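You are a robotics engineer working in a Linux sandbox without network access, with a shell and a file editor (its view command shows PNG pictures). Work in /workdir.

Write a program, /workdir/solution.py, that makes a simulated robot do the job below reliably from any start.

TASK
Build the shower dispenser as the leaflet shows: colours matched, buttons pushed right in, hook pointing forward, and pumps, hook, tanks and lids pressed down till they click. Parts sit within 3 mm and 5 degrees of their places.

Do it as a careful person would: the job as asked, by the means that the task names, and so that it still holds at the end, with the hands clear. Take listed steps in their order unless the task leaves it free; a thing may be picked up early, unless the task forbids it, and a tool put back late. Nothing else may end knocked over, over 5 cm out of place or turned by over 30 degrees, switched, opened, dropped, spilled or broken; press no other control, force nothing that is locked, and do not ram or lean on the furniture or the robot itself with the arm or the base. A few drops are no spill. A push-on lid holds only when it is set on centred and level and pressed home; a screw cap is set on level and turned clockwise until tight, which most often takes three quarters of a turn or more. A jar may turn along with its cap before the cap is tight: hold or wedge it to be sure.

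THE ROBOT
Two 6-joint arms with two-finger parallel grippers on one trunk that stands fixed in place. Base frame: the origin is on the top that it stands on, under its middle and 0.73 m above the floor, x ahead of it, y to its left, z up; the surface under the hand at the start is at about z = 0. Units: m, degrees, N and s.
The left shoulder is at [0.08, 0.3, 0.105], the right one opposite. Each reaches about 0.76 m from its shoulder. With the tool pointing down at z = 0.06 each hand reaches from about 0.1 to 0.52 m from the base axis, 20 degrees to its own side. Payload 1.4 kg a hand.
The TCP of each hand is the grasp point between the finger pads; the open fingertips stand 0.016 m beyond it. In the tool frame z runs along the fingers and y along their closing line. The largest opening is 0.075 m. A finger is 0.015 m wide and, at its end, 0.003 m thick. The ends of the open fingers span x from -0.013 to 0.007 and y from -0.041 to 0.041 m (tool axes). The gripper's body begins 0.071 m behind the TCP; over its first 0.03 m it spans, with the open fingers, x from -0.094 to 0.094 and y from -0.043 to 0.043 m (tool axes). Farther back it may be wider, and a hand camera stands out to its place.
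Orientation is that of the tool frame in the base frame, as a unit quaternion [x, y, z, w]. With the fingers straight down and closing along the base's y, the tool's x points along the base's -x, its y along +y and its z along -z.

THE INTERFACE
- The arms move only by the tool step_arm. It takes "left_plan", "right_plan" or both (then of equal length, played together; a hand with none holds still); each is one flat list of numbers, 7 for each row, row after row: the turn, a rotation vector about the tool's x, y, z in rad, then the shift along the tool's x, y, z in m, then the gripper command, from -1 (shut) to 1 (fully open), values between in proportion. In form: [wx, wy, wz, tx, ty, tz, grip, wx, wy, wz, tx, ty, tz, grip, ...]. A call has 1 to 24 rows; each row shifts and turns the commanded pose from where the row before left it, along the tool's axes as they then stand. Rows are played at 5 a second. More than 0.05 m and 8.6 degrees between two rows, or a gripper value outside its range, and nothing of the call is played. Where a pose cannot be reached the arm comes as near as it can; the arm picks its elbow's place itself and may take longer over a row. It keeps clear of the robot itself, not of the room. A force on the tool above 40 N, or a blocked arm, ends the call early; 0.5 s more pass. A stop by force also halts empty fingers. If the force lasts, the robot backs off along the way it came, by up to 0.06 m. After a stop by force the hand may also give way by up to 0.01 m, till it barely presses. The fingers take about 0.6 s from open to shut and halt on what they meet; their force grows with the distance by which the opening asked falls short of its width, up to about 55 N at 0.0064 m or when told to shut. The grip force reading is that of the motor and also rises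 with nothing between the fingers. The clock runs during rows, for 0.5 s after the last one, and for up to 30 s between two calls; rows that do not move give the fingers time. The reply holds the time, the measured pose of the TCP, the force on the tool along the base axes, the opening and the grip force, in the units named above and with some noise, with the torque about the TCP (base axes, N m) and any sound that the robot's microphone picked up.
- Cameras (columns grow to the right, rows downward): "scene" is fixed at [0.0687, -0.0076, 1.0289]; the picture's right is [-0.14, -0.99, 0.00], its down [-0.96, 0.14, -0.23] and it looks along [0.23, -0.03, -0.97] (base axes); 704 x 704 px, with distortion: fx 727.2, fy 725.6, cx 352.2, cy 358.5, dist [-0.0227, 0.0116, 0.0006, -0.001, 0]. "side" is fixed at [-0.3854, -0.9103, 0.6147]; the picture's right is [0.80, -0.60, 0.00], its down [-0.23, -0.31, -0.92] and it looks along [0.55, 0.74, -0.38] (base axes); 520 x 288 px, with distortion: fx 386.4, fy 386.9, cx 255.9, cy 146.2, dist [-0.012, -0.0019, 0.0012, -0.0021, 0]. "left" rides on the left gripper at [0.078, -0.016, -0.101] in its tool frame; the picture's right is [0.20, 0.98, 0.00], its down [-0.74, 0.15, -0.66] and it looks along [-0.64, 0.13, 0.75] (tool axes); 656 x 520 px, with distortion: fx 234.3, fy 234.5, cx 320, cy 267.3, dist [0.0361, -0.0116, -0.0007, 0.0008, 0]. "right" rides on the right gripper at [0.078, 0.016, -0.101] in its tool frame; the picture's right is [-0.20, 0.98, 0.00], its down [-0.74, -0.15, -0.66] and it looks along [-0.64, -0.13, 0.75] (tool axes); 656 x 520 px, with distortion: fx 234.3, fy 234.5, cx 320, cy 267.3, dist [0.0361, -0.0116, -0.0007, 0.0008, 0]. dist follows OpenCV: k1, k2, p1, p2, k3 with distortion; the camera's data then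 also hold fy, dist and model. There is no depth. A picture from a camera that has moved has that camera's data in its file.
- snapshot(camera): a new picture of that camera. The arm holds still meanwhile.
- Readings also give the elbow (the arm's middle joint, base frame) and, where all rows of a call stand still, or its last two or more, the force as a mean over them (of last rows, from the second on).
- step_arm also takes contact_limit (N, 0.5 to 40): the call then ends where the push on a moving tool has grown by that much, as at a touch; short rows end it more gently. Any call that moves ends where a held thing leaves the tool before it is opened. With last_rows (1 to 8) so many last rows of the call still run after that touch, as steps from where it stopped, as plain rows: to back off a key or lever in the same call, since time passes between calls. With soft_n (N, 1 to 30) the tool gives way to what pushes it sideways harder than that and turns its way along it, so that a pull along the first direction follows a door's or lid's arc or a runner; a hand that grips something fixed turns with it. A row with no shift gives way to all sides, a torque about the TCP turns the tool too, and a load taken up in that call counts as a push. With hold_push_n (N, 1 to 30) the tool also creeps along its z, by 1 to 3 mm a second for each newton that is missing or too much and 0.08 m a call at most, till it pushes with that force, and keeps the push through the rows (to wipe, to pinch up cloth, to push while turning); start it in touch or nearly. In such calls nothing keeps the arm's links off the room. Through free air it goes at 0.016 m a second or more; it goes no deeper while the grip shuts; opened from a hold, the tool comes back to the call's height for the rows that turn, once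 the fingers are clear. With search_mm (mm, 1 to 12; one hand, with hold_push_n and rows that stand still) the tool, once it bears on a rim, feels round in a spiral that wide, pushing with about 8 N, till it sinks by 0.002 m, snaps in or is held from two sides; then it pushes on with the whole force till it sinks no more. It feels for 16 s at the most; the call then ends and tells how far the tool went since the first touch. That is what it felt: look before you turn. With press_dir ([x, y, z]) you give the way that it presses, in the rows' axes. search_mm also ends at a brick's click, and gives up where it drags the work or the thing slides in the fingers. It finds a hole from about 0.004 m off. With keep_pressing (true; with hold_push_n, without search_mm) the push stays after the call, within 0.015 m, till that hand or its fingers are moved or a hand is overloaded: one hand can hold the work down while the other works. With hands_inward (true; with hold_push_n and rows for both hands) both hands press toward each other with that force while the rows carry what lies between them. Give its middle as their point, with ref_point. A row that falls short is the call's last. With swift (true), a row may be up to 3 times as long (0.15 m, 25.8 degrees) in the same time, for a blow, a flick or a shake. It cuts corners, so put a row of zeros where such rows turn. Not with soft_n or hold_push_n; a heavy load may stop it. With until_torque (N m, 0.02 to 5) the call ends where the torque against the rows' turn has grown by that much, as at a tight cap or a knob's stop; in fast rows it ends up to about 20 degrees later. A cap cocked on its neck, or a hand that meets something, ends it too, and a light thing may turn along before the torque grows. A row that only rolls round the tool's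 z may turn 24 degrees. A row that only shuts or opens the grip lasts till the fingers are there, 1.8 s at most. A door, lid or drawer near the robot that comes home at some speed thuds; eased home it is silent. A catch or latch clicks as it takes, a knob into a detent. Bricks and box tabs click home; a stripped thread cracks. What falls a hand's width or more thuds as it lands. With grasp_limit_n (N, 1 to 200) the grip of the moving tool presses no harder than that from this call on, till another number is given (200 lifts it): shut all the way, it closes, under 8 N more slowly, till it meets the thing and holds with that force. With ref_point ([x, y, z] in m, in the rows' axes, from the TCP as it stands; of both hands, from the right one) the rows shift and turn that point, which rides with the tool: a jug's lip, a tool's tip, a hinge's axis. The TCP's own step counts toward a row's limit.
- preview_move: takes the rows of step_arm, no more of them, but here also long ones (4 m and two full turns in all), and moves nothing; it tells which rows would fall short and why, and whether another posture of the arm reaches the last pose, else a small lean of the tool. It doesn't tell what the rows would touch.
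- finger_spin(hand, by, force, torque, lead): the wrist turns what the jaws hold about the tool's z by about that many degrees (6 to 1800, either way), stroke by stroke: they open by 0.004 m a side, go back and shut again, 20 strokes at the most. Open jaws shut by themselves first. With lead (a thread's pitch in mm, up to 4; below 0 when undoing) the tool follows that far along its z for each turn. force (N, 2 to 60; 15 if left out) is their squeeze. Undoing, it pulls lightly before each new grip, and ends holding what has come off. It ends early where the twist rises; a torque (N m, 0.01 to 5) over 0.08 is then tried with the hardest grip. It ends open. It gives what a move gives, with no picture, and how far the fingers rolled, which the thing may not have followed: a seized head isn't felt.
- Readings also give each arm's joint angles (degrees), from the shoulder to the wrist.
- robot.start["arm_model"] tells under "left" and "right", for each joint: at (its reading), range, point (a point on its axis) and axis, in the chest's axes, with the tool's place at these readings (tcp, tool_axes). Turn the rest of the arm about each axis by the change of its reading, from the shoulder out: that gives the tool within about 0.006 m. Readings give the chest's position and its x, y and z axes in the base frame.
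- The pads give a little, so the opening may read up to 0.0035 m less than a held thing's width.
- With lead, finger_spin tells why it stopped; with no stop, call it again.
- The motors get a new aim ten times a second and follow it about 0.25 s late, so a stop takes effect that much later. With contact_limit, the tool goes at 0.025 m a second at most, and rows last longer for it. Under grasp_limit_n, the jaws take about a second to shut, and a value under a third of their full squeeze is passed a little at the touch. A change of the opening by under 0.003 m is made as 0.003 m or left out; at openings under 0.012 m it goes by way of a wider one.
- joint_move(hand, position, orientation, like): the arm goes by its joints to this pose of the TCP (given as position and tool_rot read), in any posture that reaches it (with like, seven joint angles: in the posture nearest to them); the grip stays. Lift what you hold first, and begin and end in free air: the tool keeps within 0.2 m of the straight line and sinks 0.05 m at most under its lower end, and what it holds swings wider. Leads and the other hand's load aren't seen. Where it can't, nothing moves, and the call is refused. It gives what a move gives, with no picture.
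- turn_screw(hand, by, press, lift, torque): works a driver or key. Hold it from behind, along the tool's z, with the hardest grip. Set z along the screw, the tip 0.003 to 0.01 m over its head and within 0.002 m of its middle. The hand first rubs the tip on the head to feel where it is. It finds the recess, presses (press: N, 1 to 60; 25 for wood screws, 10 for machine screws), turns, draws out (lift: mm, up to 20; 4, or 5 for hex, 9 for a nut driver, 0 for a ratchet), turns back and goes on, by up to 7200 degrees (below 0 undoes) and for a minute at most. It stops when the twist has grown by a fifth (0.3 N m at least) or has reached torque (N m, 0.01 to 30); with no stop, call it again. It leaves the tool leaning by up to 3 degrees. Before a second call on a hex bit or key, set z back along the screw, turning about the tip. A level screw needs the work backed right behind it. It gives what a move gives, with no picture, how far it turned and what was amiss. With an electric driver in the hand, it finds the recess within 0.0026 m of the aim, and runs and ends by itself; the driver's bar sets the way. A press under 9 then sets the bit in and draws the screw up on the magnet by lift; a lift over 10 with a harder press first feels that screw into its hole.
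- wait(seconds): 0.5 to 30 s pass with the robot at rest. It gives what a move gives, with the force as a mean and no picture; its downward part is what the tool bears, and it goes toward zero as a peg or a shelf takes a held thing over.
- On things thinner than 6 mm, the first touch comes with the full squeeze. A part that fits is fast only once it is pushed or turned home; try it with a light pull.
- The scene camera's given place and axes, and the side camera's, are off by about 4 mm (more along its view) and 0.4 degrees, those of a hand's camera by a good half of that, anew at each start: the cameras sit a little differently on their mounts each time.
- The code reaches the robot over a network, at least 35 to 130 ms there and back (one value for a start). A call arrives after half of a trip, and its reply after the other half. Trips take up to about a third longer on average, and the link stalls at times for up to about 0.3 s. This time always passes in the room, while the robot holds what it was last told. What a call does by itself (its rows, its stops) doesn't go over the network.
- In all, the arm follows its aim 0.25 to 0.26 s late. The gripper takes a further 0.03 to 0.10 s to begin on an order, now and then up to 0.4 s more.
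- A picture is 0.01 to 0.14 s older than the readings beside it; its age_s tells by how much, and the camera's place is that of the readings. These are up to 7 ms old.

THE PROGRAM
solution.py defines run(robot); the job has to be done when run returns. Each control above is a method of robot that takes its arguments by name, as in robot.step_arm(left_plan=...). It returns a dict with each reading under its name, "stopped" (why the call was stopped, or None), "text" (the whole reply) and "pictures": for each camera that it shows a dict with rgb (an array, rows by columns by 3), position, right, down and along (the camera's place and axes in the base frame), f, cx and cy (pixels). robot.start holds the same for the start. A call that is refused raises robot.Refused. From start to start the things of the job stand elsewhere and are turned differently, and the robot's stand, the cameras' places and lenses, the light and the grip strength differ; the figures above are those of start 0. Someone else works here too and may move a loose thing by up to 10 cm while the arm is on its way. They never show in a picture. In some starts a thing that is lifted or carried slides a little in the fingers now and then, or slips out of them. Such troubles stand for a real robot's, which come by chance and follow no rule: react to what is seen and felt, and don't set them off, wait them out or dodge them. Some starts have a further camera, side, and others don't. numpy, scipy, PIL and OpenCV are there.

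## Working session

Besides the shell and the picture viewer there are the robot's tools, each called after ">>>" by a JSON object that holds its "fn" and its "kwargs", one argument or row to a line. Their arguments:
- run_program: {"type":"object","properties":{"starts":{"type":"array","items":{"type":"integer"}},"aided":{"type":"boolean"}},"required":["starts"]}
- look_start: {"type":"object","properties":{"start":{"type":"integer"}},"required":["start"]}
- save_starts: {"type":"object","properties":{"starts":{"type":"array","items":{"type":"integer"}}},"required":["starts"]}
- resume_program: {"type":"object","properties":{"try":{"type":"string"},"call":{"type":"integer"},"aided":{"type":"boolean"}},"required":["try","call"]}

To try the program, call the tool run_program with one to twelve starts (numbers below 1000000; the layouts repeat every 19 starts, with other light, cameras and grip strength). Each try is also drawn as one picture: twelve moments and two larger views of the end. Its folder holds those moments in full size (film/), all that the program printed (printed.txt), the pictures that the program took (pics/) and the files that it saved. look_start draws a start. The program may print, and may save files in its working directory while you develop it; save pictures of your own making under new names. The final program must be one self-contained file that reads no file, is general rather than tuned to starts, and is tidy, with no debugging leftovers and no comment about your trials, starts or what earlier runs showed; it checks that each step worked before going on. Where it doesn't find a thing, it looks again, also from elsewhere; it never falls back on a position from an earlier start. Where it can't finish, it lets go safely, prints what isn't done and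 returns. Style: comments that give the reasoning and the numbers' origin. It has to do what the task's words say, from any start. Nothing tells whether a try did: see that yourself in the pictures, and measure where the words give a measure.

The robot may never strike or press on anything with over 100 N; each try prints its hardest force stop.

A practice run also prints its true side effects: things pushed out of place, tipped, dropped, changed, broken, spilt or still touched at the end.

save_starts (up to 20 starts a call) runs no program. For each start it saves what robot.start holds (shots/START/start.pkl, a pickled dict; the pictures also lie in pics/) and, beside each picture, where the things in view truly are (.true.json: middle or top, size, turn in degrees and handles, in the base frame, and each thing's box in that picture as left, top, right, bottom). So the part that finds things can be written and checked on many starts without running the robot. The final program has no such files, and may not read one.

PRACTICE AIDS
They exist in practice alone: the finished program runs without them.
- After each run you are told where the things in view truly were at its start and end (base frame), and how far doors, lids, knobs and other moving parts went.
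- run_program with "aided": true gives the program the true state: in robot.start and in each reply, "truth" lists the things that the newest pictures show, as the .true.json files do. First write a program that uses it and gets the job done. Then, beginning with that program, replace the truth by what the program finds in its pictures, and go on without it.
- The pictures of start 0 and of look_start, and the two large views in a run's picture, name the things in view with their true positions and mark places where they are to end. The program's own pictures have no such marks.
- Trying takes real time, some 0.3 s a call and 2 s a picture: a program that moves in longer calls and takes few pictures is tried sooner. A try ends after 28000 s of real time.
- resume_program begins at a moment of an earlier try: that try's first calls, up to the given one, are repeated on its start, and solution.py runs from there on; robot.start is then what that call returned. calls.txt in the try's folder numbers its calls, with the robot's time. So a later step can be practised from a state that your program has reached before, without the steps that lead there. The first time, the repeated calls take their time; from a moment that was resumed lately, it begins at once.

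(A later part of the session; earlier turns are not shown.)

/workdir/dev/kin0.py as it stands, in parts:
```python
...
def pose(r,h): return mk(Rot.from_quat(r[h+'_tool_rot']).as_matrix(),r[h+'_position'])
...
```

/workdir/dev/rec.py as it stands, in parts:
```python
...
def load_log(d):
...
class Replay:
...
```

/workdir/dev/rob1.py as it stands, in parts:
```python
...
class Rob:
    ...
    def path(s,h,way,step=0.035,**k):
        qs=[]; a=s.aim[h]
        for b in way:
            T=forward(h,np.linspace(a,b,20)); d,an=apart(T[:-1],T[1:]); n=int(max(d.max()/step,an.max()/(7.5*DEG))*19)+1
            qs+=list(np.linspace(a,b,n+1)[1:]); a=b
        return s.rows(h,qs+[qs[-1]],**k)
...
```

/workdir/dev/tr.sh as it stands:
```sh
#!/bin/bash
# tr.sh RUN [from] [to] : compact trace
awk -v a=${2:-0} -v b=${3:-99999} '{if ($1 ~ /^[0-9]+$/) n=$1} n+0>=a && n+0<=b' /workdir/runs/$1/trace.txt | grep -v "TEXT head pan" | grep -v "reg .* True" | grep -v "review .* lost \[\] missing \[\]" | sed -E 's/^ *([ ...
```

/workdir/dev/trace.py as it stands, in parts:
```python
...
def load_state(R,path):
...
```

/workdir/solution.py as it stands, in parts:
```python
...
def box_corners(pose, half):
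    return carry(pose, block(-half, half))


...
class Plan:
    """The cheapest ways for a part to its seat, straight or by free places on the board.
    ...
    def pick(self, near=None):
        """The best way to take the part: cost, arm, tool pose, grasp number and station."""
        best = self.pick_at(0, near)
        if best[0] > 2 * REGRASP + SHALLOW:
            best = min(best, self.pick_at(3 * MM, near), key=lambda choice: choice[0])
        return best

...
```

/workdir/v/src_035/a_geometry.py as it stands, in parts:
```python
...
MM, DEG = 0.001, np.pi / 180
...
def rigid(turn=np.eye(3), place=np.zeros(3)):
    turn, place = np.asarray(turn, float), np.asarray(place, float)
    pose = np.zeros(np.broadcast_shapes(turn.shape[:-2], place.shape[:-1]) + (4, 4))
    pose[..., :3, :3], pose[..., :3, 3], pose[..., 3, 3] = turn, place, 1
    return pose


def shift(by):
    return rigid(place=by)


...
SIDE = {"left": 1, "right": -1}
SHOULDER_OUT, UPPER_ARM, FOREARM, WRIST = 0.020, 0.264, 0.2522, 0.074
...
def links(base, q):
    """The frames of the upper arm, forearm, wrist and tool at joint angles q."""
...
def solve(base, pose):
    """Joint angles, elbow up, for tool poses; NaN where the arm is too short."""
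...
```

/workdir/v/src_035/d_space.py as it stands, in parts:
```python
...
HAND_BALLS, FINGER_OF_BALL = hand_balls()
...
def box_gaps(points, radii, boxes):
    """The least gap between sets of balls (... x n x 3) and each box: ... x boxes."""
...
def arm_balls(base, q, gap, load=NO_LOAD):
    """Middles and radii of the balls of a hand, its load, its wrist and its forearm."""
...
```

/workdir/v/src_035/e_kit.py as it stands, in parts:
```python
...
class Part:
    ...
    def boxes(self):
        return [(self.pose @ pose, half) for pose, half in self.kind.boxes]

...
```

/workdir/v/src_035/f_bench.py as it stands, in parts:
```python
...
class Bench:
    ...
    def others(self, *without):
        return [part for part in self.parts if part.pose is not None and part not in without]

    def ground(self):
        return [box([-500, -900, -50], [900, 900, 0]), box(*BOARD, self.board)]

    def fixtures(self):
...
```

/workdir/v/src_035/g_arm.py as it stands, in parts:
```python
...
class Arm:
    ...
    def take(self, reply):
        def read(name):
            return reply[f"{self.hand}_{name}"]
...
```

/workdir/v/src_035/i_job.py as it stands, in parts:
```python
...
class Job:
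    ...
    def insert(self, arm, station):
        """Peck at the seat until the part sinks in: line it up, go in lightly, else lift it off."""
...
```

```bash
cd /workdir; bash dev/tr.sh 035_start1146 280 360 | grep -v "pick green" | cut -c1-200; cat runs/035_start1146/printed.txt | head; sed -n 1,110p src/a_geometry.py
```

```text
280 glide [0.22 -0.76 0.24] F [-1.3 -0.3 1.6]
282 hand 0.80/29 [-0.03 -0.67 0.06 -0.56 -0.01 0.42] gap 35.1
282 true [-40 77 37] tilt 1 yaw 90.0, est-true [1 -1 0.9]
282 sink True [1.51 -1 0.33]
283 fingers 43.0 -> 43.2 0.0
284 glide [1.24 -0.12 -2.91] F [1.6 4.1 -1.2]
284 ADVANCE ['blue button', 'green button']
284 push blue button left cost 1.1 lean 50
286 measure 3.4 0.79/17 [-0.18 -0.05 -0.14 -3.40 0.10 -0.01] true [-38 77 37] tilt 0 yaw 88.0, est-true [-2.9 0.1 0.6]
288 settle x2 0.5 [0.09 -0.08 0.20 -0.15 -0.47 0.24]
289 glide [-0.81 -0.23 -0.89] F [-2.3 -3.4 0.8]
290 bear 4 [-0.56 -0.09 -1.27] F [-1.5 1.6 0] lag 2.6
291 bear 6 [-0.35 -0.08 -1.51] F [-4 1.9 0.8] lag 3.8
293 glide [1.74 -0.24 -2.98] F [2.6 2.5 -0.9]
293 ADVANCE ['blue button', 'green button']
293 push blue button left cost 1.1 lean 50
295 measure 1.9 0.66/13 [0.05 0.07 -0.09 -1.93 0.17 0.09] true [-37 77 37] tilt 0 yaw 90.0, est-true [-2.4 0.2 0.7]
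297 settle x2 0.1 [-0.10 -0.12 0.33 -0.26 0.06 0.47]
298 glide [-0.97 -0.62 -0.05] F [-3.1 -3.3 1.8]
299 bear 4 [-0.71 -0.22 -0.36] F [-2.1 2.2 1.8] lag 2.5
300 bear 12 [0.43 1.01 -1.12] F [-8.4 -1.9 1.3] lag 7.0
302 glide [1.92 -0.1 -3.31] F [3.4 2 -1]
302 ADVANCE ['blue button', 'green button']
302 push blue button left cost 1.1 lean 50
304 measure 1.4 0.68/20 [0.02 -0.27 -0.22 -1.35 0.04 -0.11] true [-37 77 37] tilt 0 yaw 90.0, est-true [-1.9 0 0.5]
304 HOME blue button true [-37 77 37] tilt 0 yaw 90.0, est-true [-0.5 0 0.6]
304 ADVANCE ['green button']
307 unblock green button 15.9
307 pick blue lid [-29 342 21] up[-0 -0 1] cost 0.8 left lean 20 w54 true [-30 342 21] tilt 0 yaw 87.0, est-true [1 0.1 -0]
307 pick blue lid [-29 342 21] up[-0 -0 1] cost 0.8 left lean 20 w54 true [-30 342 21] tilt 0 yaw 87.0, est-true [1 0.1 -0]
309 pick blue lid [-30 342 21] up[0 0 1] cost 0.2 left lean 20 w54 true [-30 342 21] tilt 0 yaw 87.0, est-true [0.3 0.4 -0.3]
311 settle x2 0.4 [-0.07 -0.10 0.00 0.18 -0.43 0.26]
312 glide [0.38 0.08 0.53] F [-0.6 -0.2 3.6]
313 fingers 0.0 -> 53.2 53.5
314 glide [1.16 0.32 0.19] F [-1.7 -1 -2.9]
315 hand 0.96/65 [0.02 -0.42 -0.00 -0.37 -0.10 0.98] gap 53.2
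315 true [-28 342 56] tilt 0 yaw 87.0, est-true [-0.2 1.2 -0.7]
315 place stage [-90 -220 21] up[0 0 1] lean 20
318 hand 0.91/65 [-0.29 0.09 0.04 -0.02 0.08 -0.04] gap 53.0
318 true [-86 -220 55] tilt 1 yaw -89.0, est-true [0.9 0.2 0.6]
319 glide [0.77 -0.37 0.26] F [1.4 -3.3 2.2]
320 glide [0.86 -0.43 2.36] F [-0.3 0.6 1.5]
321 fingers 61.0 -> 61.1 0.1
322 glide [0.5 -1.47 -2.9] F [-0.7 3.5 -2.4]
322 ADVANCE ['green button']
326 unblock green button 12.9
331 settle x2 0.9 [0.04 -0.00 -0.20 0.56 -0.58 0.40]
332 TEXT the left forearm leant on something, up to 22 N | stopped in row 6 (left hand): the arm was blocked (forearm on something outside); the commanded pose is now the measured one
333 TEXT the left forearm leant on something, up to 5 N
335 glide [0.74 -0.5 -1.37] F [0.3 0.6 -2]
335 TROUBLE the left arm was stopped (stopped in row 6 (left hand): the arm was blocked (forearm on something outside); the commanded pose is now the measured one) 
335 ADVANCE ['green button']
338 unblock green button 15.2
342 settle x1 0.8 [-0.01 0.19 0.18 0.24 -0.76 -0.22]
343 TEXT the left forearm leant on something, up to 14 N
343 glide [-0.13 0.07 13.57] F [-1.3 -0.3 8.6]
344 TEXT the left forearm leant on something, up to 15 N
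344 fingers 0.0 -> 37.1 53.5
345 TEXT the left forearm leant on something, up to 15 N
345 glide [0.9 -0.36 -2.12] F [0.3 -0.1 -4.4]
346 hand 0.84/30 [-0.04 -0.34 -0.02 -0.90 0.04 1.18] gap 37.1
346 true [-104 246 51] tilt 1 yaw -176.0, est-true [0 -0.3 -0.3]
346 place stage [-20 340 23] up[0 0 1] lean 40
349 hand 0.91/30 [0.02 -0.08 0.03 -0.11 -0.07 0.25] gap 37.1
349 true [-22 337 57] tilt 1 yaw -30.0, est-true [0 -1.4 -1.3]
350 glide [-0.77 -0.38 -0.74] F [0.3 0.1 1.4]
351 glide [-1.17 -0.87 0.77] F [0.3 -1.2 2.4]
352 fingers 45.0 -> 45.0 0.1
353 glide [-1.01 -0.22 -1.05] F [0.6 -0.4 -2.2]
357 settle x2 0.8 [-0.01 0.06 0.42 -0.01 -0.78 0.29]
358 glide [0.3 -0.71 0.18] F [0.3 0.6 1.7]
359 fingers 0.0 -> 35.0 54.3
360 glide [0.68 -0.58 -1.97] F [-0.3 0 -2]
Setback: the left arm was stopped (stopped in row 6 (left hand): the arm was blocked (forearm on something outside); the commanded pose is now the measured one).
Setback: the right arm was stopped (stopped in row 11 (right hand): the held thing left the tool; the commanded pose is now the measured one).
All parts are in their places.
"""Builds the shower dispenser in the leaflet's order: pumps, buttons, hook, tanks, lids.

The arms' readings are off by far more than the parts have play, so the work is done by sight:

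- Every thing has a small model of its edges, which is fitted to the pictures. The dispenser
  body is the landmark. Each picture of it corrects a running estimate of the arm's errors, and
  each picture of a held part tells how that lies in the fingers.
- A planner picks the hand and the grasp. If no grasp fits both a part's place and its seat, the
  part is set down on the way and taken anew.
- A part is lined up over its seat, put in lightly, let go, looked at, and then pressed harder
  step by step until its catch is heard.
- A step that fails its check raises Trouble: the hand backs off, and the job looks and plans anew.

The numbers: sizes of the kit, its jig and the hand are measured from pictures; the arm's lengths
are those of its model; its friction and stiffness follow from its readings against its commands;
row lengths, force limits and sizes of errors come from the robot's description.
"""

import collections
import contextlib
import copy
import itertools
from dataclasses import dataclass

import cv2
import numpy as np
from scipy.sparse.csgraph import dijkstra
from scipy.spatial import ConvexHull
from scipy.spatial.transform import Rotation

MM, DEG = 0.001, np.pi / 180
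X, Y, Z = np.eye(3)


# --------------------------------------------------------------------------
# Rigid motions. Poses are 4 x 4 matrices; all of these also take stacks.
# --------------------------------------------------------------------------

def rigid(turn=np.eye(3), place=np.zeros(3)):
    turn, place = np.asarray(turn, float), np.asarray(place, float)
    pose = np.zeros(np.broadcast_shapes(turn.shape[:-2], place.shape[:-1]) + (4, 4))
    pose[..., :3, :3], pose[..., :3, 3], pose[..., 3, 3] = turn, place, 1
    return pose


def shift(by):
    return rigid(place=by)


def spin(vector):
    """The pose that turns by a rotation vector."""
    vector = np.asarray(vector, float)
    turn = Rotation.from_rotvec(vector.reshape(-1, 3)).as_matrix()
    return rigid(turn.reshape(vector.shape[:-1] + (3, 3)))


def about(axis, radians):
    return spin(np.multiply.outer(radians, axis))


def inverse(pose):
    turn = np.swapaxes(pose[..., :3, :3], -1, -2)
    return rigid(turn, -(turn @ pose[..., :3, 3:])[..., 0])


def twist(six):
    """The pose of a rotation vector and a shift, given as six numbers."""
    six = np.asarray(six, float)
    return shift(six[..., 3:]) @ spin(six[..., :3])


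def untwist(pose):
    vector = Rotation.from_matrix(pose[..., :3, :3].reshape(-1, 3, 3)).as_rotvec()
    return np.concatenate([vector.reshape(pose.shape[:-2] + (3,)), pose[..., :3, 3]], -1)


def carry(pose, points):
    """Points (n x 3) of a frame, as seen from outside it."""
    return points @ np.swapaxes(pose[..., :3, :3], -1, -2) + pose[..., None, :3, 3]


def length(vectors):
    return np.linalg.norm(vectors, axis=-1)


def unit(vectors):
    vectors = np.asarray(vectors, float)
    return vectors / (length(vectors)[..., None] + 1e-12)


def across(vector, axis):
    """The length of a vector's part at right angles to an axis."""
    return length(np.cross(vector, axis))


def between(a, b):
    """The angle between two unit vectors."""
    return np.arccos(np.clip((a * b).sum(-1), -1, 1))


def apart(a, b):
    """The distance and the angle between two poses."""
    step = untwist(inverse(a) @ b)
    return length(step[..., 3:]), length(step[..., :3])


def spread(degrees, millimetres):
    """Standard deviations of a pose, from one or three numbers of each kind."""
    return np.r_[np.broadcast_to(degrees, 3) * DEG, np.broadcast_to(millimetres, 3) * MM]
```

View /workdir/runs/035_start1146/film.png

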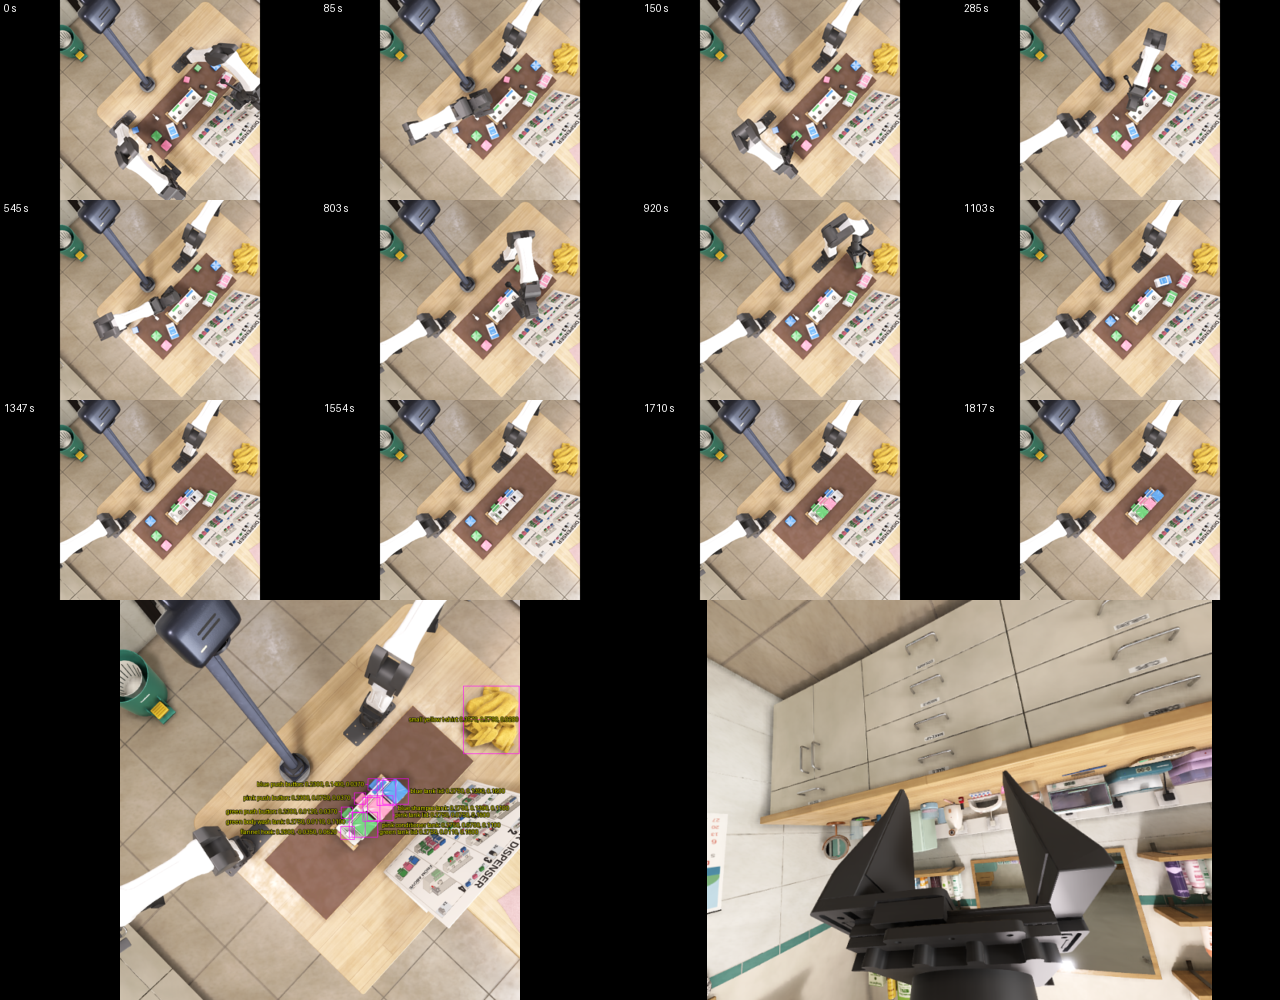

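```bash
cd /workdir; sed -n 110,190p src/a_geometry.py; cat dev/rec.py; grep -n "def fixtures" -A42 src/f_bench.py
```

```text
# --------------------------------------------------------------------------
# The arms. Joints: base yaw, shoulder, elbow, wrist pitch, wrist tilt, roll,
# signed alike for both arms. The lengths are those of robot.start["arm_model"].
# --------------------------------------------------------------------------

SIDE = {"left": 1, "right": -1}
SHOULDER_OUT, UPPER_ARM, FOREARM, WRIST = 0.020, 0.264, 0.2522, 0.074
FOREARM_BEND = 13.76 * DEG
TOOL = np.array([0.044, 0, 0.1663])  # the TCP, from where the tilt and roll axes cross
# The base could swing farther, but there is no work behind the robot.
# The elbow and the tilt also keep off the angles at which the arm loses a freedom.
LOWEST = np.array([-125, -88, 32, -88, -78, -118]) * DEG
HIGHEST = np.array([125, 118, 175, 88, 78, 118]) * DEG
FULL_GAP = 0.075
STIFFNESS = np.array([80, 80, 80, 10, 10, 10])  # N m per radian: the force read against the lag
MOST_LEAD = 10 * DEG                            # with a larger lag the arm counts as blocked


def links(base, q):
    """The frames of the upper arm, forearm, wrist and tool at joint angles q."""
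    q = np.asarray(q, float)
    upper = (shift(base) @ about(Z, q[..., 0]) @ shift(SHOULDER_OUT * X)
             @ about(Y, q[..., 1]))
    fore = upper @ shift(UPPER_ARM * Z) @ about(Y, q[..., 2] - FOREARM_BEND)
    wrist = fore @ shift(FOREARM * Z) @ about(Y, q[..., 3] + FOREARM_BEND)
    tool = wrist @ shift(WRIST * Z) @ about(X, q[..., 4]) @ about(Z, q[..., 5]) @ shift(TOOL)
    return upper, fore, wrist, tool


def forward(base, q):
    return links(base, q)[3]


def solve(base, pose):
    """Joint angles, elbow up, for tool poses; NaN where the arm is too short."""
    turn = pose[..., :3, :3]
    crossing = pose[..., :3, 3] - turn @ TOOL - base
    yaw = np.arctan2(crossing[..., 1], crossing[..., 0])
    cos, sin = np.cos(yaw)[..., None], np.sin(yaw)[..., None]
    outward = cos * turn[..., 0, :] + sin * turn[..., 1, :]
    sideways = cos * turn[..., 1, :] - sin * turn[..., 0, :]
    pitch = (np.arctan2(outward[..., 2], turn[..., 2, 2]) + np.pi / 2) % (2 * np.pi) - np.pi / 2
    tilt = -np.arcsin(np.clip(sideways[..., 2], -1, 1))
    roll = np.arctan2(sideways[..., 0], sideways[..., 1])
    out = length(crossing[..., :2]) - SHOULDER_OUT - WRIST * np.sin(pitch)
    up = crossing[..., 2] - WRIST * np.cos(pitch)
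    bend = (out ** 2 + up ** 2 - UPPER_ARM ** 2 - FOREARM ** 2) / (2 * UPPER_ARM * FOREARM)
    bend = np.arccos(np.where(abs(bend) <= 1, bend, np.nan))
    shoulder = np.arctan2(out, up) - np.arctan2(FOREARM * np.sin(bend),
                                                UPPER_ARM + FOREARM * np.cos(bend))
    elbow = bend + FOREARM_BEND
    return np.stack([yaw, shoulder, elbow, pitch - shoulder - elbow, tilt, roll], -1)


def jacobian(q):
    """The tool's twist, in its own axes, for a small turn of each joint."""
    return untwist(inverse(forward(X, q)) @ forward(X, q + 1e-5 * np.eye(6))).T / 1e-5


def leads(q, point, force):
    """How far each joint's aim must lead for a point of the tool to push with a force."""
    moved = carry(forward(X, q[..., None, :] + 1e-5 * np.eye(7, 6)), point[..., None, None, :])[..., 0, :]
    return (moved[..., :6, :] - moved[..., 6:, :]) @ force / 1e-5 / STIFFNESS


def limit_gap(q):
    """The angle left to the nearest limit; below zero if out of reach."""
    q = np.asarray(q, float)
    lean = np.sin(np.cumsum(q[..., 1:4], -1) - [0, FOREARM_BEND, 0])
    out = SHOULDER_OUT + lean @ [UPPER_ARM, FOREARM, WRIST]
    # With the wrist over the base's axis, the base's angle is undefined: stay 6 cm in front.
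    gap = np.minimum(np.minimum(q - LOWEST, HIGHEST - q).min(-1), (out - 0.06) / 0.3)
    return np.nan_to_num(gap, nan=-1)
"""dev wrapper: records every call, and can replay them."""
import pickle,cv2,numpy as np,os,time
def pack(r):
    r=dict(r)
    if 'pictures' in r: r['pictures']={c:dict(p,rgb=cv2.imencode('.png',p['rgb'],[cv2.IMWRITE_PNG_COMPRESSION,1])[1]) for c,p in r['pictures'].items()}
    return r
def unpack(r):
    r=dict(r)
    if 'pictures' in r: r['pictures']={c:dict(p,rgb=cv2.imdecode(p['rgb'],1)) for c,p in r['pictures'].items()}
    return r
class Rec:
    def __init__(s,robot,n0=0):
        s.robot=robot; s.start=robot.start; s.Refused=robot.Refused; s.f=open('log.pkl','wb'); s.n=n0; s.last=robot.start; s.truth=robot.start.get('truth'); s.time=0; s.k_=0
        s.put(('start',{'n0':n0},pack(robot.start)))
    def put(s,x):
        if s.f.tell()>25e6: s.k=getattr(s,'k_',0)+1; s.k_=s.k; s.f.close(); s.f=open('log%d.pkl'%s.k,'wb')
        pickle.dump(x,s.f); s.f.flush()
    def __getattr__(s,name):
        if name.startswith('__'): raise AttributeError(name)
        def call(**k):
            r=getattr(s.robot,name)(**k); s.n+=1; s.put((name,k,pack(r)))
            if 'left_position' in r: s.last=r; s.time=r['time']
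            if r.get('truth'): s.truth=r['truth']
            return r
        return call
def load_log(d):
    L=[]
    for k in range(99):
        p=os.path.join(d,'log%s.pkl'%(k or ''))
        if not os.path.exists(p): break
        f=open(p,'rb')
        while True:
            try: L.append(pickle.load(f))
            except Exception: break
    return L
class End(BaseException): pass
class Replay:
    class Refused(Exception): pass
    def __init__(s,d,n=0,stop=None):
        s.L=load_log(d); s.start=unpack(s.L[0][2]); s.n0=s.L[0][1].get('n0',0); s.n=s.n0; s.stop=stop or len(s.L)-1+s.n0; s.last=s.start; s.truth=s.start.get('truth'); s.time=0
    def __getattr__(s,name):
        if name.startswith('__'): raise AttributeError(name)
        def call(**k):
            if s.n>=s.stop: raise End('end')
            s.n+=1; nm,kk,r=s.L[s.n-s.n0]
            if nm!=name or set(k)!=set(kk): raise End(f'call {s.n} differs: {nm} {list(kk)} vs {name} {list(k)}')
            if 'left_position' in r: s.last=r; s.time=r['time']
            if r.get('truth'): s.truth=r['truth']
            return unpack(r)
        return call
44:    def fixtures(self):
45-        body = [box([FRONT, -111, 0], [40.5, 111, DECK], self.body),
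46-                box([36.5, -85, 0], [40.5, 107, PLATE_TOP], self.body)]
47-        jig = [box([-52, y, 0], [53, y + 34, JIG_TOP], self.board) for y in (88, -122)]
48-        if self.leaflet is None:  # then all that is behind the board is kept clear
49-            leaflet = box([0, -400, 0], [150, 400, 304], self.board @ shift(0.16 * X) @ LEAFLET_LEAN)
50-        else:
51-            leaflet = box([-5, -210, 0], [150, 210, 304], self.leaflet)
52-        return body + jig + [leaflet] + POLE + STANDS + self.clutter
53-
54-    def obstacles(self, *without):
55-        """Every box, the table and the board first."""
56-        return self.ground() + self.fixtures() + [one for part in self.others(*without)
57-                                                  for one in part.boxes()]
58-
59-    def suspected(self):
60-        """The boxes that lost parts would fill if they had ended in their seats after all."""
61-        return [(seat @ pose, half) for part in self.parts if part.handled and part.pose is None and not part.held
62-                for seat in self.seats(part) for pose, half in part.kind.boxes]
63-
64-    def solids(self, *without):
65-        """What may hide a part."""
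66-        return placed(BODY, self.body) + [one for part in self.others(*without)
67-                                          for one in placed(part.shape, part.pose)]
68-
69-    def height(self, points):
70-        """Of the ground under these points."""
71-        local = carry(inverse(self.board), np.atleast_2d(points))[:, :2] / MM
72-        return ((local > BOARD[0][:2]) & (local < BOARD[1][:2])).all(1) * BOARD_TOP * MM
73-
74-    def seats(self, part):
75-        """The free places where this part belongs."""
76-        for tank in self.of(TANK):  # a lid misses its tank if their headings differ by 3 degrees
77-            if part.kind is LID and tank.colour == part.colour and tank.home:
78-                return [tank.pose @ shift(LID.seat - TANK.seat)]
79-        columns = [BAY[part.colour]] if part.colour else BAY.values() if part.kind is PUMP else [0]
80-        seats = [self.body @ shift(part.kind.seat + y * MM * Y) for y in columns]
81-        taken = [other.seat for other in self.parts if other.seat is not None and other is not part]
82-        return [seat for seat in seats if not any(np.allclose(seat, one) for one in taken)]
83-
84-    def uppermost(self):
85-        """The parts in seats that no other one sits on."""
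86-        seated = [part for part in self.parts if part.seat is not None]
```

```bash
cd /workdir; export OMP_NUM_THREADS=1 OPENBLAS_NUM_THREADS=1; grep -n "STANDS\b\|^POLE" -A2 src/f_bench.py | head -30; cat > dev/fore.py <<'E'
import sys,glob,pickle
sys.path.insert(0,'/workdir/dev')
exec(''.join(open(f).read() for f in sorted(glob.glob('/workdir/src/*.py'))))
from rec import load_log
np.set_printoptions(suppress=True,precision=3,linewidth=200)
for d in sys.argv[1:]:
    L=load_log('/workdir/runs/'+d)
    for n,(nm,k,r) in enumerate(L):
        if 'leant' in r.get('text','') or (n+1<len(L) and 'leant' in L[n+1][2].get('text','')):
            t=[l for l in r['text'].split('\n') if 'leant' in l]
            for h in SIDE:
                if not any(h in x for x in (t or [l for l in L[n+1][2]['text'].split('\n') if 'leant' in l])): continue
                stand=np.array([0.06,0.3*SIDE[h],0.105])
                q=solve(stand,rigid(Rotation.from_quat(r[h+'_tool_rot']).as_matrix(),r[h+'_position']))
                u,f,w,tl=links(stand,q)
                print(d,n,h,'q',np.round(q/DEG,1),'elbow',f[:3,3],r.get(h+'_elbow'),'wrist',w[:3,3],'tcp',tl[:3,3],t)
E
python3 dev/fore.py 035_start1146 027_start1013; grep -l leant runs/*/trace.txt
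```

```text
11:POLE = [box([-50, -50, 0], [50, 50, 45]), box([-40, -40, 0], [40, 40, 110]),
12-        box([-30, -30, 0], [30, 30, 700], shift(0.08 * Z) @ about(Y, -25 * DEG))]
13:STANDS = [box([x0, 300 * side - wide, 0], [x1, 300 * side + wide, z]) for side in (1, -1)
14-          for x0, x1, wide, z in ((18, 102, 112, 52), (22, 98, 38, 100))]
15-LEVEL = spread([0.3, 0.3, 4], [3, 3, 0.3])  # how unsure a part is that lies flat,
--
52:        return body + jig + [leaflet] + POLE + STANDS + self.clutter
53-
54-    def obstacles(self, *without):
--
159:        known = [box_corners(*one) for one in self.fixtures()[:2] + POLE[:2] + STANDS]
160-        known += [part.corners() for part in self.others()]
161-        if self.leaflet is not None:
035_start1146 331 left q [  3.7  15.1 123.7  81.5   0.2   1.7] elbow [0.148 0.306 0.36 ] [0.1489, 0.3061, 0.3599] wrist [0.354 0.319 0.215] tcp [0.166 0.307 0.06 ] []
035_start1146 332 left q [  3.8  16.8 125.1  77.9   0.2   2. ] elbow [0.156 0.306 0.358] [0.1561, 0.306, 0.3579] wrist [0.354 0.32  0.202] tcp [0.167 0.308 0.046] ['the left forearm leant on something, up to 22 N']
035_start1146 333 left q [  3.8  16.8 125.1  77.9   0.2   2. ] elbow [0.156 0.306 0.358] [0.1561, 0.306, 0.3579] wrist [0.354 0.319 0.202] tcp [0.167 0.308 0.046] ['the left forearm leant on something, up to 5 N']
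035_start1146 342 left q [  4.   15.4 123.4  81.7   0.5   2. ] elbow [0.15  0.306 0.36 ] [0.15, 0.306, 0.3601] wrist [0.356 0.321 0.215] tcp [0.167 0.307 0.061] []
035_start1146 343 left q [  4.3  16.9 125.4  77.4   0.4   2. ] elbow [0.156 0.307 0.358] [0.157, 0.307, 0.358] wrist [0.353 0.322 0.201] tcp [0.166 0.308 0.044] ['the left forearm leant on something, up to 14 N']
035_start1146 344 left q [  4.2  16.9 125.4  77.4   0.4   2.1] elbow [0.157 0.307 0.358] [0.157, 0.307, 0.358] wrist [0.353 0.321 0.2  ] tcp [0.166 0.308 0.044] ['the left forearm leant on something, up to 15 N']
035_start1146 345 left q [  4.1  13.9 121.9  84.6   0.4   2. ] elbow [0.143 0.306 0.361] [0.143, 0.306, 0.361] wrist [0.357 0.321 0.227] tcp [0.168 0.308 0.073] ['the left forearm leant on something, up to 15 N']
027_start1013 307 left q [  3.9  15.  123.4  82.    0.4   2. ] elbow [0.148 0.306 0.36 ] [0.1479, 0.3059, 0.36] wrist [0.355 0.32  0.217] tcp [0.166 0.308 0.062] []
027_start1013 308 left q [  4.   16.9 124.7  78.8   0.3   2.1] elbow [0.157 0.307 0.358] [0.1569, 0.3069, 0.3579] wrist [0.355 0.32  0.203] tcp [0.166 0.308 0.048] ['the left forearm leant on something, up to 10 N']
027_start1013 318 left q [  3.8  15.2 123.8  81.5   0.3   2.1] elbow [0.149 0.306 0.36 ] [0.1489, 0.306, 0.36] wrist [0.354 0.319 0.214] tcp [0.166 0.308 0.06 ] []
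027_start1013 319 left q [  3.8  17.  124.9  78.4   0.3   2.1] elbow [0.157 0.306 0.357] [0.1571, 0.306, 0.3579] wrist [0.355 0.32  0.202] tcp [0.166 0.308 0.047] ['the left forearm leant on something, up to 21 N']
027_start1013 320 left q [  3.9  17.  124.9  78.4   0.3   2. ] elbow [0.157 0.307 0.357] [0.157, 0.307, 0.358] wrist [0.355 0.32  0.202] tcp [0.166 0.308 0.047] ['the left forearm leant on something, up to 6 N']
runs/022_start66/trace.txt
runs/027_start1013/trace.txt
runs/035_start1146/trace.txt
```

```bash
cd /workdir; export OMP_NUM_THREADS=1 OPENBLAS_NUM_THREADS=1; cat > dev/fore2.py <<'E'
import sys,glob,pickle
sys.path.insert(0,'/workdir/dev')
exec(''.join(open(f).read() for f in sorted(glob.glob('/workdir/src/*.py'))))
exec(open('/workdir/dev/trace.py').read())
from rec import load_log,Replay
np.set_printoptions(suppress=True,precision=3,linewidth=200)
for d,look,n in (('035_start1146',328,332),('022_start66',None,424)):
    R=Replay('/workdir/runs/'+d)
    if look is None:
        c=[int(x.split('_')[-1][:-4]) for x in glob.glob('/workdir/runs/%s/st/*.pkl'%d)]
        nn=max(x for x in c if x<n); path=glob.glob('/workdir/runs/%s/st/*_%d.pkl'%(d,nn))[0]
    else: path='/workdir/runs/%s/st/look_%d.pkl'%(d,look)
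    job=load_state(R,path); r=R.L[n][2]
    arm=job.arms[0 if 'left fore' in r['text'] else 1]; arm.take(r)
    print(d,path,'q',arm.q/DEG,'off',arm.offset/DEG,arm.base)
    u,f,w,t=links(arm.base,arm.q+arm.offset); print('wrist',w[:3,3],'cross',(w@shift(WRIST*Z))[:3,3],'tcp',t[:3,3])
    pts,rad=arm_balls(arm.base,arm.q+arm.offset,arm.opening)
    names=['hand%d'%i for i in range(len(HAND_BALLS))]+['wrist%d'%i for i in range(4)]+['fore%d'%i for i in range(4)]
    B=[('fix%d'%i,b) for i,b in enumerate(job.bench.ground()+job.bench.fixtures())]+[(p.name,b) for p in job.bench.others() for b in p.boxes()]
    for nm,b in B:
        g=box_gaps(pts[:,None],rad[:,None],[b])[:,0]
        k=len(HAND_BALLS)-17
        if g[k:].min()<0.05: print(nm,b[0][:3,3],b[1],[(names[i],round(g[i]/MM)) for i in k+np.argsort(g[k:])[:4]])
    for rr in R.L[:n][::-1]:
        if rr[2].get('truth') and len(rr[2]['truth'])>10:
            for t in rr[2]['truth']:
                if 'tank' in t['name'] and 'lid' not in t['name'] or 'shirt' in t['name']: print({k:v for k,v in t.items() if k!='box'})
            break
E
python3 dev/fore2.py; python3 dev/fore.py 022_start66; ls runs/035_start1146/pics | sed -n 1,5p; ls runs/035_start1146/pics | wc -l
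```

```text
035_start1146 /workdir/runs/035_start1146/st/look_328.pkl q [  3.805  16.812 125.105  77.905   0.197   2.048] off [ 0.059  0.276  0.065  0.793 -0.537 -1.891] [0.049 0.306 0.104]
wrist [0.343 0.326 0.2  ] cross [0.295 0.322 0.144] tcp [0.153 0.314 0.047]
fix0 [ 0.2    0.    -0.025] [0.7   0.9   0.025] [('hand50', 35), ('hand51', 36), ('hand52', 36), ('hand53', 52)]
fix1 [0.26  0.08  0.006] [0.14  0.36  0.006] [('hand50', 23), ('hand51', 24), ('hand52', 24), ('hand53', 40)]
pink tank [0.331 0.368 0.038] [0.027 0.027 0.048] [('wrist0', -6), ('wrist1', 17), ('hand52', 24), ('hand62', 28)]
green tank [0.344 0.214 0.039] [0.027 0.027 0.048] [('wrist0', 26), ('hand50', 37), ('wrist1', 44), ('hand53', 51)]
{'name': 'blue shampoo tank', 'centre': [0.321, -0.106, 0.039], 'size': [0.054, 0.054, 0.095], 'yaw': 154.0, 'tilt': 90, 'foot_top_z': [0.012, 0.066]}
{'name': 'pink conditioner tank', 'centre': [0.344, 0.363, 0.039], 'size': [0.054, 0.054, 0.095], 'yaw': 99.0, 'tilt': 90, 'foot_top_z': [0.012, 0.066]}
{'name': 'green body wash tank', 'centre': [0.356, 0.21, 0.039], 'size': [0.054, 0.054, 0.095], 'yaw': -70.0, 'tilt': 90, 'foot_top_z': [0.012, 0.066]}
{'name': 'small yellow t-shirt', 'centre': [0.357, 0.579, 0.028], 'corners': [[0.362, 0.679, 0.038], [0.266, 0.657, 0.013], [0.341, 0.468, 0.011], [0.474, 0.531, 0.007]], 'top_z': 0.073, 'own_corners': [[0.294, 0.597, 0.002], [0.323, 0.51, 0.002], [0.353, 0.483, 0.001], [0.313, 0.661, 0.001]], 'lies_open': 0.2, 'neck': [0.457, 0.558, 0.002]}
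022_start66 /workdir/runs/022_start66/st/look_421.pkl q [ 32.529  41.807  78.7    53.783 -37.776  92.982] off [ 0.117  0.583  0.115  2.047  0.216 -1.473] [ 0.063 -0.313  0.103]
wrist [ 0.432 -0.077  0.223] cross [ 0.435 -0.075  0.149] tcp [0.367 0.044 0.044]
fix0 [ 0.2    0.    -0.025] [0.7   0.9   0.025] [('hand50', 38), ('hand51', 39), ('hand52', 40), ('hand53', 54)]
fix1 [0.266 0.063 0.006] [0.14  0.36  0.006] [('hand50', 26), ('hand51', 30), ('hand53', 42), ('hand52', 42)]
fix3 [0.3   0.061 0.051] [0.002 0.096 0.051] [('hand59', 46), ('hand56', 57), ('hand53', 68), ('hand60', 69)]
fix6 [0.584 0.065 0.094] [0.077 0.21  0.152] [('wrist0', -8), ('hand52', 4), ('wrist1', 17), ('hand55', 22)]
blue tank [ 0.376 -0.125  0.039] [0.027 0.027 0.048] [('hand50', 11), ('hand51', 23), ('hand62', 26), ('hand53', 29)]
{'name': 'blue shampoo tank', 'centre': [0.381, -0.113, 0.039], 'size': [0.054, 0.054, 0.095], 'yaw': -26.0, 'tilt': 90, 'foot_top_z': [0.012, 0.066]}
{'name': 'pink conditioner tank', 'centre': [0.266, -0.157, 0.06], 'size': [0.054, 0.054, 0.095], 'yaw': -150.0, 'tilt': 0, 'foot_top_z': [0.012, 0.107]}
{'name': 'green body wash tank', 'centre': [0.346, 0.26, 0.039], 'size': [0.054, 0.054, 0.095], 'yaw': -26.0, 'tilt': 90, 'foot_top_z': [0.012, 0.066]}
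022_start66 423 right q [ 32.3  41.3  78.1  55.8 -38.   93. ] elbow [ 0.224 -0.196  0.303] [0.2239, -0.196, 0.304] wrist [ 0.429 -0.066  0.236] tcp [0.371 0.059 0.059] []
022_start66 424 right q [ 32.5  41.8  78.7  53.8 -37.8  93. ] elbow [ 0.225 -0.195  0.302] [0.2253, -0.1949, 0.302] wrist [ 0.429 -0.065  0.229] tcp [0.372 0.061 0.052] ['the right forearm leant on something, up to 7 N']
022_start66 425 right q [ 32.6  41.8  79.4  53.  -37.6  93. ] elbow [ 0.225 -0.194  0.302] [0.2253, -0.1949, 0.302] wrist [ 0.428 -0.065  0.226] tcp [0.372 0.061 0.048] ['the right forearm leant on something, up to 5 N']
000_left.json
000_left.png
000_right.json
000_right.png
000_scene.json
318
```

```bash
cd /workdir; ls runs/035_start1146/pics | grep -E "^(32|33|34)" ; ls runs/027_start1013/pics | grep -E "^(30|31|32)"; ls runs/027_start1013/film; sed -n 140,175p src/f_bench.py
```

```text
321_left.json
321_left.png
324_left.json
324_left.png
328_left.json
328_left.png
338_left.json
338_left.png
347_left.json
347_left.png
302_right.json
302_right.png
307_right.json
307_right.png
315_right.json
315_right.png
318_right.json
318_right.png
00_0s.png
01_84s.png
02_141s.png
03_276s.png
04_418s.png
05_690s.png
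06_824s.png
07_1052s.png
08_1212s.png
09_1472s.png
10_1664s.png
11_1814s.png
        poses = self.board @ shift(0.18 * X) @ about(Z, np.arange(-24, 25, 2) * DEG) @ LEAFLET_LEAN
        fits = [fit([view], LEAFLET, pose, spread([0.1, 0.5, 1.5], [5, 5, 0.3]), solids=self.solids())
                for pose in sweep(view, LEAFLET, poses, (0.06, 0.18), self.solids())[:2]]
        best = max(fits, key=lambda one: one.score, default=None)
        if best is not None and best.score > 0.3:
            self.leaflet = best.pose
        for points, area in view.blobs("yellow", 0.025, self.work_area(view)):
            if area > 0.06 ** 2:
                middle, size, angle = cv2.minAreaRect(points[:, :2].astype(np.float32))
                # Its ragged, soft fringe may be brushed; the heap is up to 7 cm high.
                self.clutter.append((shift([*middle, 0.03]) @ about(Z, angle * DEG),
                                     np.r_[np.multiply(size, 0.4), 0.03]))

    def work_area(self, view):
        middle = self.board[1, 3]
        return view.outline(block([0.03, middle - 0.62, 0], [0.68, middle + 0.62, 0.001]))

    def unexplained(self, view):
        """The pixels of the work area that no known thing covers."""
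        known = [box_corners(*one) for one in self.fixtures()[:2] + POLE[:2] + STANDS]
        known += [part.corners() for part in self.others()]
        if self.leaflet is not None:
            known.append(carry(self.leaflet, LEAFLET.corners))
        covered = np.max([view.outline(corners) for corners in known], 0)
        return self.work_area(view) & (1 - cv2.dilate(covered, np.ones((3, 3), np.uint8)))

    def lay(self, view, part, pose):
        """Move a pose along the line of sight until the part just touches the ground."""
        ray = pose[:3, 3] - view.pose[:3, 3]
        points = carry(pose, np.vstack([part.shape.points, part.shape.corners]))
        return shift(ray * (self.height(points) - points[:, 2]).max() / min(ray[2], -0.03)) @ pose

    def level(self, view, part, guess):
        """The pose nearest to a guess in which a part lies flat, along the line of sight."""
        up = guess[:3, :3] @ part.kind.nearest_rest(guess)[0]
        righting = spin(unit(np.cross(up, Z)) * np.arccos(min(up[2], 1)))
```

```bash
cd /workdir; export OMP_NUM_THREADS=1 OPENBLAS_NUM_THREADS=1; bash dev/tr.sh 022_start66 415 430 | cut -c1-200; grep -n "def nearby" -A6 runs/022_start66/solution.py; grep -n "^WRIST_BALLS\|^FORE_BALLS" runs/022_start66/solution.py; cat > dev/fore3.py <<'E'
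import sys,glob,pickle,time
sys.path.insert(0,'/workdir/dev')
exec(''.join(open(f).read() for f in sorted(glob.glob('/workdir/src/*.py'))))
exec(open('/workdir/dev/trace.py').read())
from rec import load_log,Replay
R=Replay('/workdir/runs/035_start1146')
job=load_state(R,'/workdir/runs/035_start1146/st/look_328.pkl')
part=[p for p in job.bench.parts if p.name=='green button'][0]; tank=[p for p in job.bench.parts if p.name=='pink tank'][0]
print('gap',box_gaps(part.pose[:3,3][None],0,tank.boxes()))
for lim in (0.16,0.26,9):
    def nearby(boxes,point):
        gaps = box_gaps(point[None], 0, boxes)
        return [one for k, (one, gap) in enumerate(zip(boxes, gaps)) if k < 2 or gap < lim or box_corners(*one)[:, 2].max() > 0.09]
    t=time.process_time(); r=Plan(job.bench,job.arms,part).pick(); print(lim,r[0],len(r[4].boxes),time.process_time()-t)
E
python3 dev/fore3.py; cat dev/ghost2.py | head -120
```

```text
415 settle x2 0.7 [-0.23 0.11 0.21 0.03 0.60 -0.45]
416 glide [-0.48 1.15 1.01] F [-0.5 -2.3 1.7]
417 fingers 0.0 -> 23.0 50.4
418 glide [-1.15 -3.87 -1.22] F [1.3 0.7 -2.8]
419 hand 0.61/21 [0.03 0.59 -0.13 0.23 -0.07 0.01] gap 23.0
419 true [-92 -188 56] tilt 90 yaw 86.0, est-true [1.5 0.9 -0.2]
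419 place stage [100 0 34] up[0 0 1] lean 40
422 hand 0.68/51 [-0.57 2.02 0.73 -0.36 -0.07 0.90] gap 23.0
422 true [89 -8 103] tilt 1 yaw -60.0, est-true [-0.7 0.3 -2]
423 glide [1.75 -0.91 6.72] F [-1.3 -1.7 2.9]
424 TEXT the right forearm leant on something, up to 7 N
424 glide [3.2 1.58 9.81] F [0.4 -0.9 2.6]
425 TEXT the right forearm leant on something, up to 5 N
425 fingers 31.0 -> 31.1 0.0
426 glide [-2.6 -2.46 -3.99] F [1.2 -0.1 -2.3]
426 pick hook [100 0 34] up[0 0 1] cost 1.4 right lean 20 w16 true [87 -4 36] tilt 0 yaw -79.0, est-true [2.2 -2.2 -0.5]
428 pick hook [100 0 34] up[0 0 1] cost 0.8 right lean 20 w16 true [87 -4 36] tilt 0 yaw -79.0, est-true [2.2 -2.2 -0.5]
430 settle x2 1.4 [-0.09 -0.09 -0.09 0.31 1.06 -1.93]
1394:def nearby(boxes, point):
1395-    """The ground, and the boxes that a hand at this point, or its arm, could touch."""
1396-    gaps = box_gaps(point[None], 0, boxes)
1397-    return [one for k, (one, gap) in enumerate(zip(boxes, gaps))
1398-            if k < 2 or gap < 0.16 or box_corners(*one)[:, 2].max() > 0.09]
1399-
1400-
660:FORE_BALLS = np.array([(0, 0, z, 0.045) for z in (0.1, 0.15, 0.2, 0.25)])
661:WRIST_BALLS = np.array([(x, 0, WRIST, 0.04) for x in (-0.045, 0, 0.045)])
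gap [0.16]
 pick green button [-105.  247.   23.] up[ 0. -0.  1.] cost 11.2 right lean 40 w36 2.2s None
0.16 11.225401534457443 11 2.286378689
 pick green button [-105.  247.   23.] up[ 0. -0.  1.] cost 11.2 right lean 40 w36 2.3s None
0.26 11.225401534457443 18 2.425497953
 pick green button [-105.  247.   23.] up[ 0. -0.  1.] cost 11.2 right lean 40 w36 2.6s None
9 11.225401534457443 29 2.7807315189999997
"""abstract run of the decision logic on made-up layouts: python3 ghost2.py FROM TO [v]"""
from load import *
import rec,load,traceback,copy
exec(open('trace.py').read().split("_loc=[]")[0]+'\n'+'def load_state'+open('trace.py').read().split('def load_state')[1].split("wrap(Job,'look'")[0].replace('_job[0]=job;',''),vars(load)); from load import *
from multiprocessing import Pool
class R0:
    start={}; Refused=KeyError
def bases():
    out={}
    for d in sorted(glob.glob('../runs/02[789]_start*')+glob.glob('../runs/030_start*')):
        n=int(d.split('start')[1]); f=sorted(glob.glob(d+'/st/state_*.pkl'),key=lambda f:int(f.split('_')[-1][:-4]))[0]
        j=load_state(R0(),f)
        if n not in(1133,1135) and all(p.pose is not None for p in j.bench.parts): out[n%19]=f
    return [out[k] for k in sorted(out)]
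B=bases()
def layout(seed):
    rng=np.random.default_rng(seed); job=load_state(R0(),B[seed%len(B)]); b=job.bench
    if seed<len(B): return job
    pool=[load_state(R0(),f).bench for f in B]; order=sorted(b.parts,key=lambda p:-p.kind.half.prod())
    for p in b.parts: p.pose=None
    for p in order:
        for t in range(3000):
            o=pool[rng.integers(len(pool))]; c=[q for q in o.parts if q.name==p.name]; q=c[rng.integers(len(c))]
            P=b.board@inverse(o.board)@q.pose; up=p.kind.nearest_rest(P)[0]
            P=rigid(P[:3,:3]); w=P[:3,:3]@up; P=about(Z,rng.uniform(0,6.3))@spin(unit(np.cross(w,Z)+1e-12)*np.arccos(min(w[2],1)))@P
            xy=(b.board@inverse(o.board)@q.pose)[:3,3]*[1,1,0]+rng.normal(size=3)*[0.02,0.02,0]
            P=shift(xy)@P; C=carry(P,p.shape.corners); h=b.height(xy)[0]
            if b.height(carry(P,0.8*p.shape.corners)).max()>h: continue
            P=shift((h-C[:,2].min())*Z)@P; balls=p.kind.balls
            if box_gaps(carry(P,balls[:,:3]),balls[:,3],b.obstacles()[2:]).min()>-1.5*MM: p.pose=P; break
    return job
LOG=[]
def note(*a): LOG.append(' '.join(str(x) for x in a))
def put(s,q): s.q=s.aim=s.wanted=np.array(q,float); s.way=np.zeros(6)
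Arm.follow=lambda s,path:put(s,path[-1]); Arm.travel=lambda s,w:put(s,w[-1]); Arm.ease=lambda s:None
Arm.settle=lambda s,g,back,*a:(s.nose_in(shift(back)@g,8*MM),s.nose_in(g,5*MM))
def bear(s,g,w,p,F): s.clicks+=length(F)>15; return 0
Arm.bear=bear
J=[None]
def fingers(s,gap):
    s.opening=s.gap=np.clip(gap,0,FULL_GAP)
    if gap==0:
        f=sys._getframe(1).f_locals; s.gap=(f['width'] if 'width' in f else f['push'].width)-0.7*MM
Arm.set_fingers=fingers
Job.look=lambda s,arm,doubtful=False:None; Job.survey=lambda s:s.park(); Bench.review=lambda s,v,c:[]
Job.begin=lambda s:None; Job.inspect=lambda s:None
def measure(s,p,v): return (p.seat[:3,3]-p.pose[:3,3])@p.seat[:3,:3]@p.kind.way*(not p.presses)
Job.measure=measure
def search(s,w):
    for p in w:
        if p.pose is None: p.pose=p.true
Job.search=search
wrap(Job,'lose',before=lambda s,p,why:setattr(p,'true',p.pose))
def ps(job,P): P=inverse(job.bench.board)@P; return '%s up%s'%(np.round(P[:3,3]/MM),np.round(P[2,:3],1))
wrap(Job,'report',before=lambda s,t:note('TROUBLE',t,'' if isinstance(t,Trouble) else traceback.format_exc())); 
import builtins; load.print=lambda *a:None
wrap(Job,'pursue',before=lambda s,plan,c:note('pursue',plan.part.name,ps(s,plan.part.pose),'%.1f'%c))
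wrap(Job,'shove',before=lambda s,p,a,poses,by:note('SHOVE',p.name,by/MM))
wrap(Job,'deliver',after=lambda r,c,t,s,plan,arm:note('  put',plan.part.name,arm.hand,'seat' if r.seat is not None else ('ASIDE ' if plan.keep_free is not None else 'stage ')+ps(s,r.pose)))
def one(seed):
    job=layout(seed); LOG.clear(); t=time.process_time(); job.rng=np.random.default_rng(seed)
    for p in job.bench.parts: p.tried=collections.Counter()
    for a in job.arms: put(a,a.parked)
    try: job.work(); end='ok'
    except Exception as e: end='FAIL %s'%e
    cnt=lambda k:sum(k in l for l in LOG)
    line='%d %s puts %d aside %d shove %d trouble %d max attempts %d cpu %.0f'%(seed,end,cnt('  put'),cnt('ASIDE'),cnt('SHOVE'),cnt('TROUBLE'),max(p.attempts for p in job.bench.parts),time.process_time()-t)
    os.makedirs('/tmp/gh',exist_ok=True); open('/tmp/gh/%d.txt'%seed,'w').write('\n'.join(LOG+[line])+'\n'); builtins.print(line,flush=True)
if __name__=='__main__':
    seeds=[int(a) for a in sys.argv[2:]] if sys.argv[1]=='s' else range(int(sys.argv[1]),int(sys.argv[2]))
    builtins.print(len(B),'bases')
    with Pool(2) as P: P.map(one,seeds,1)
```

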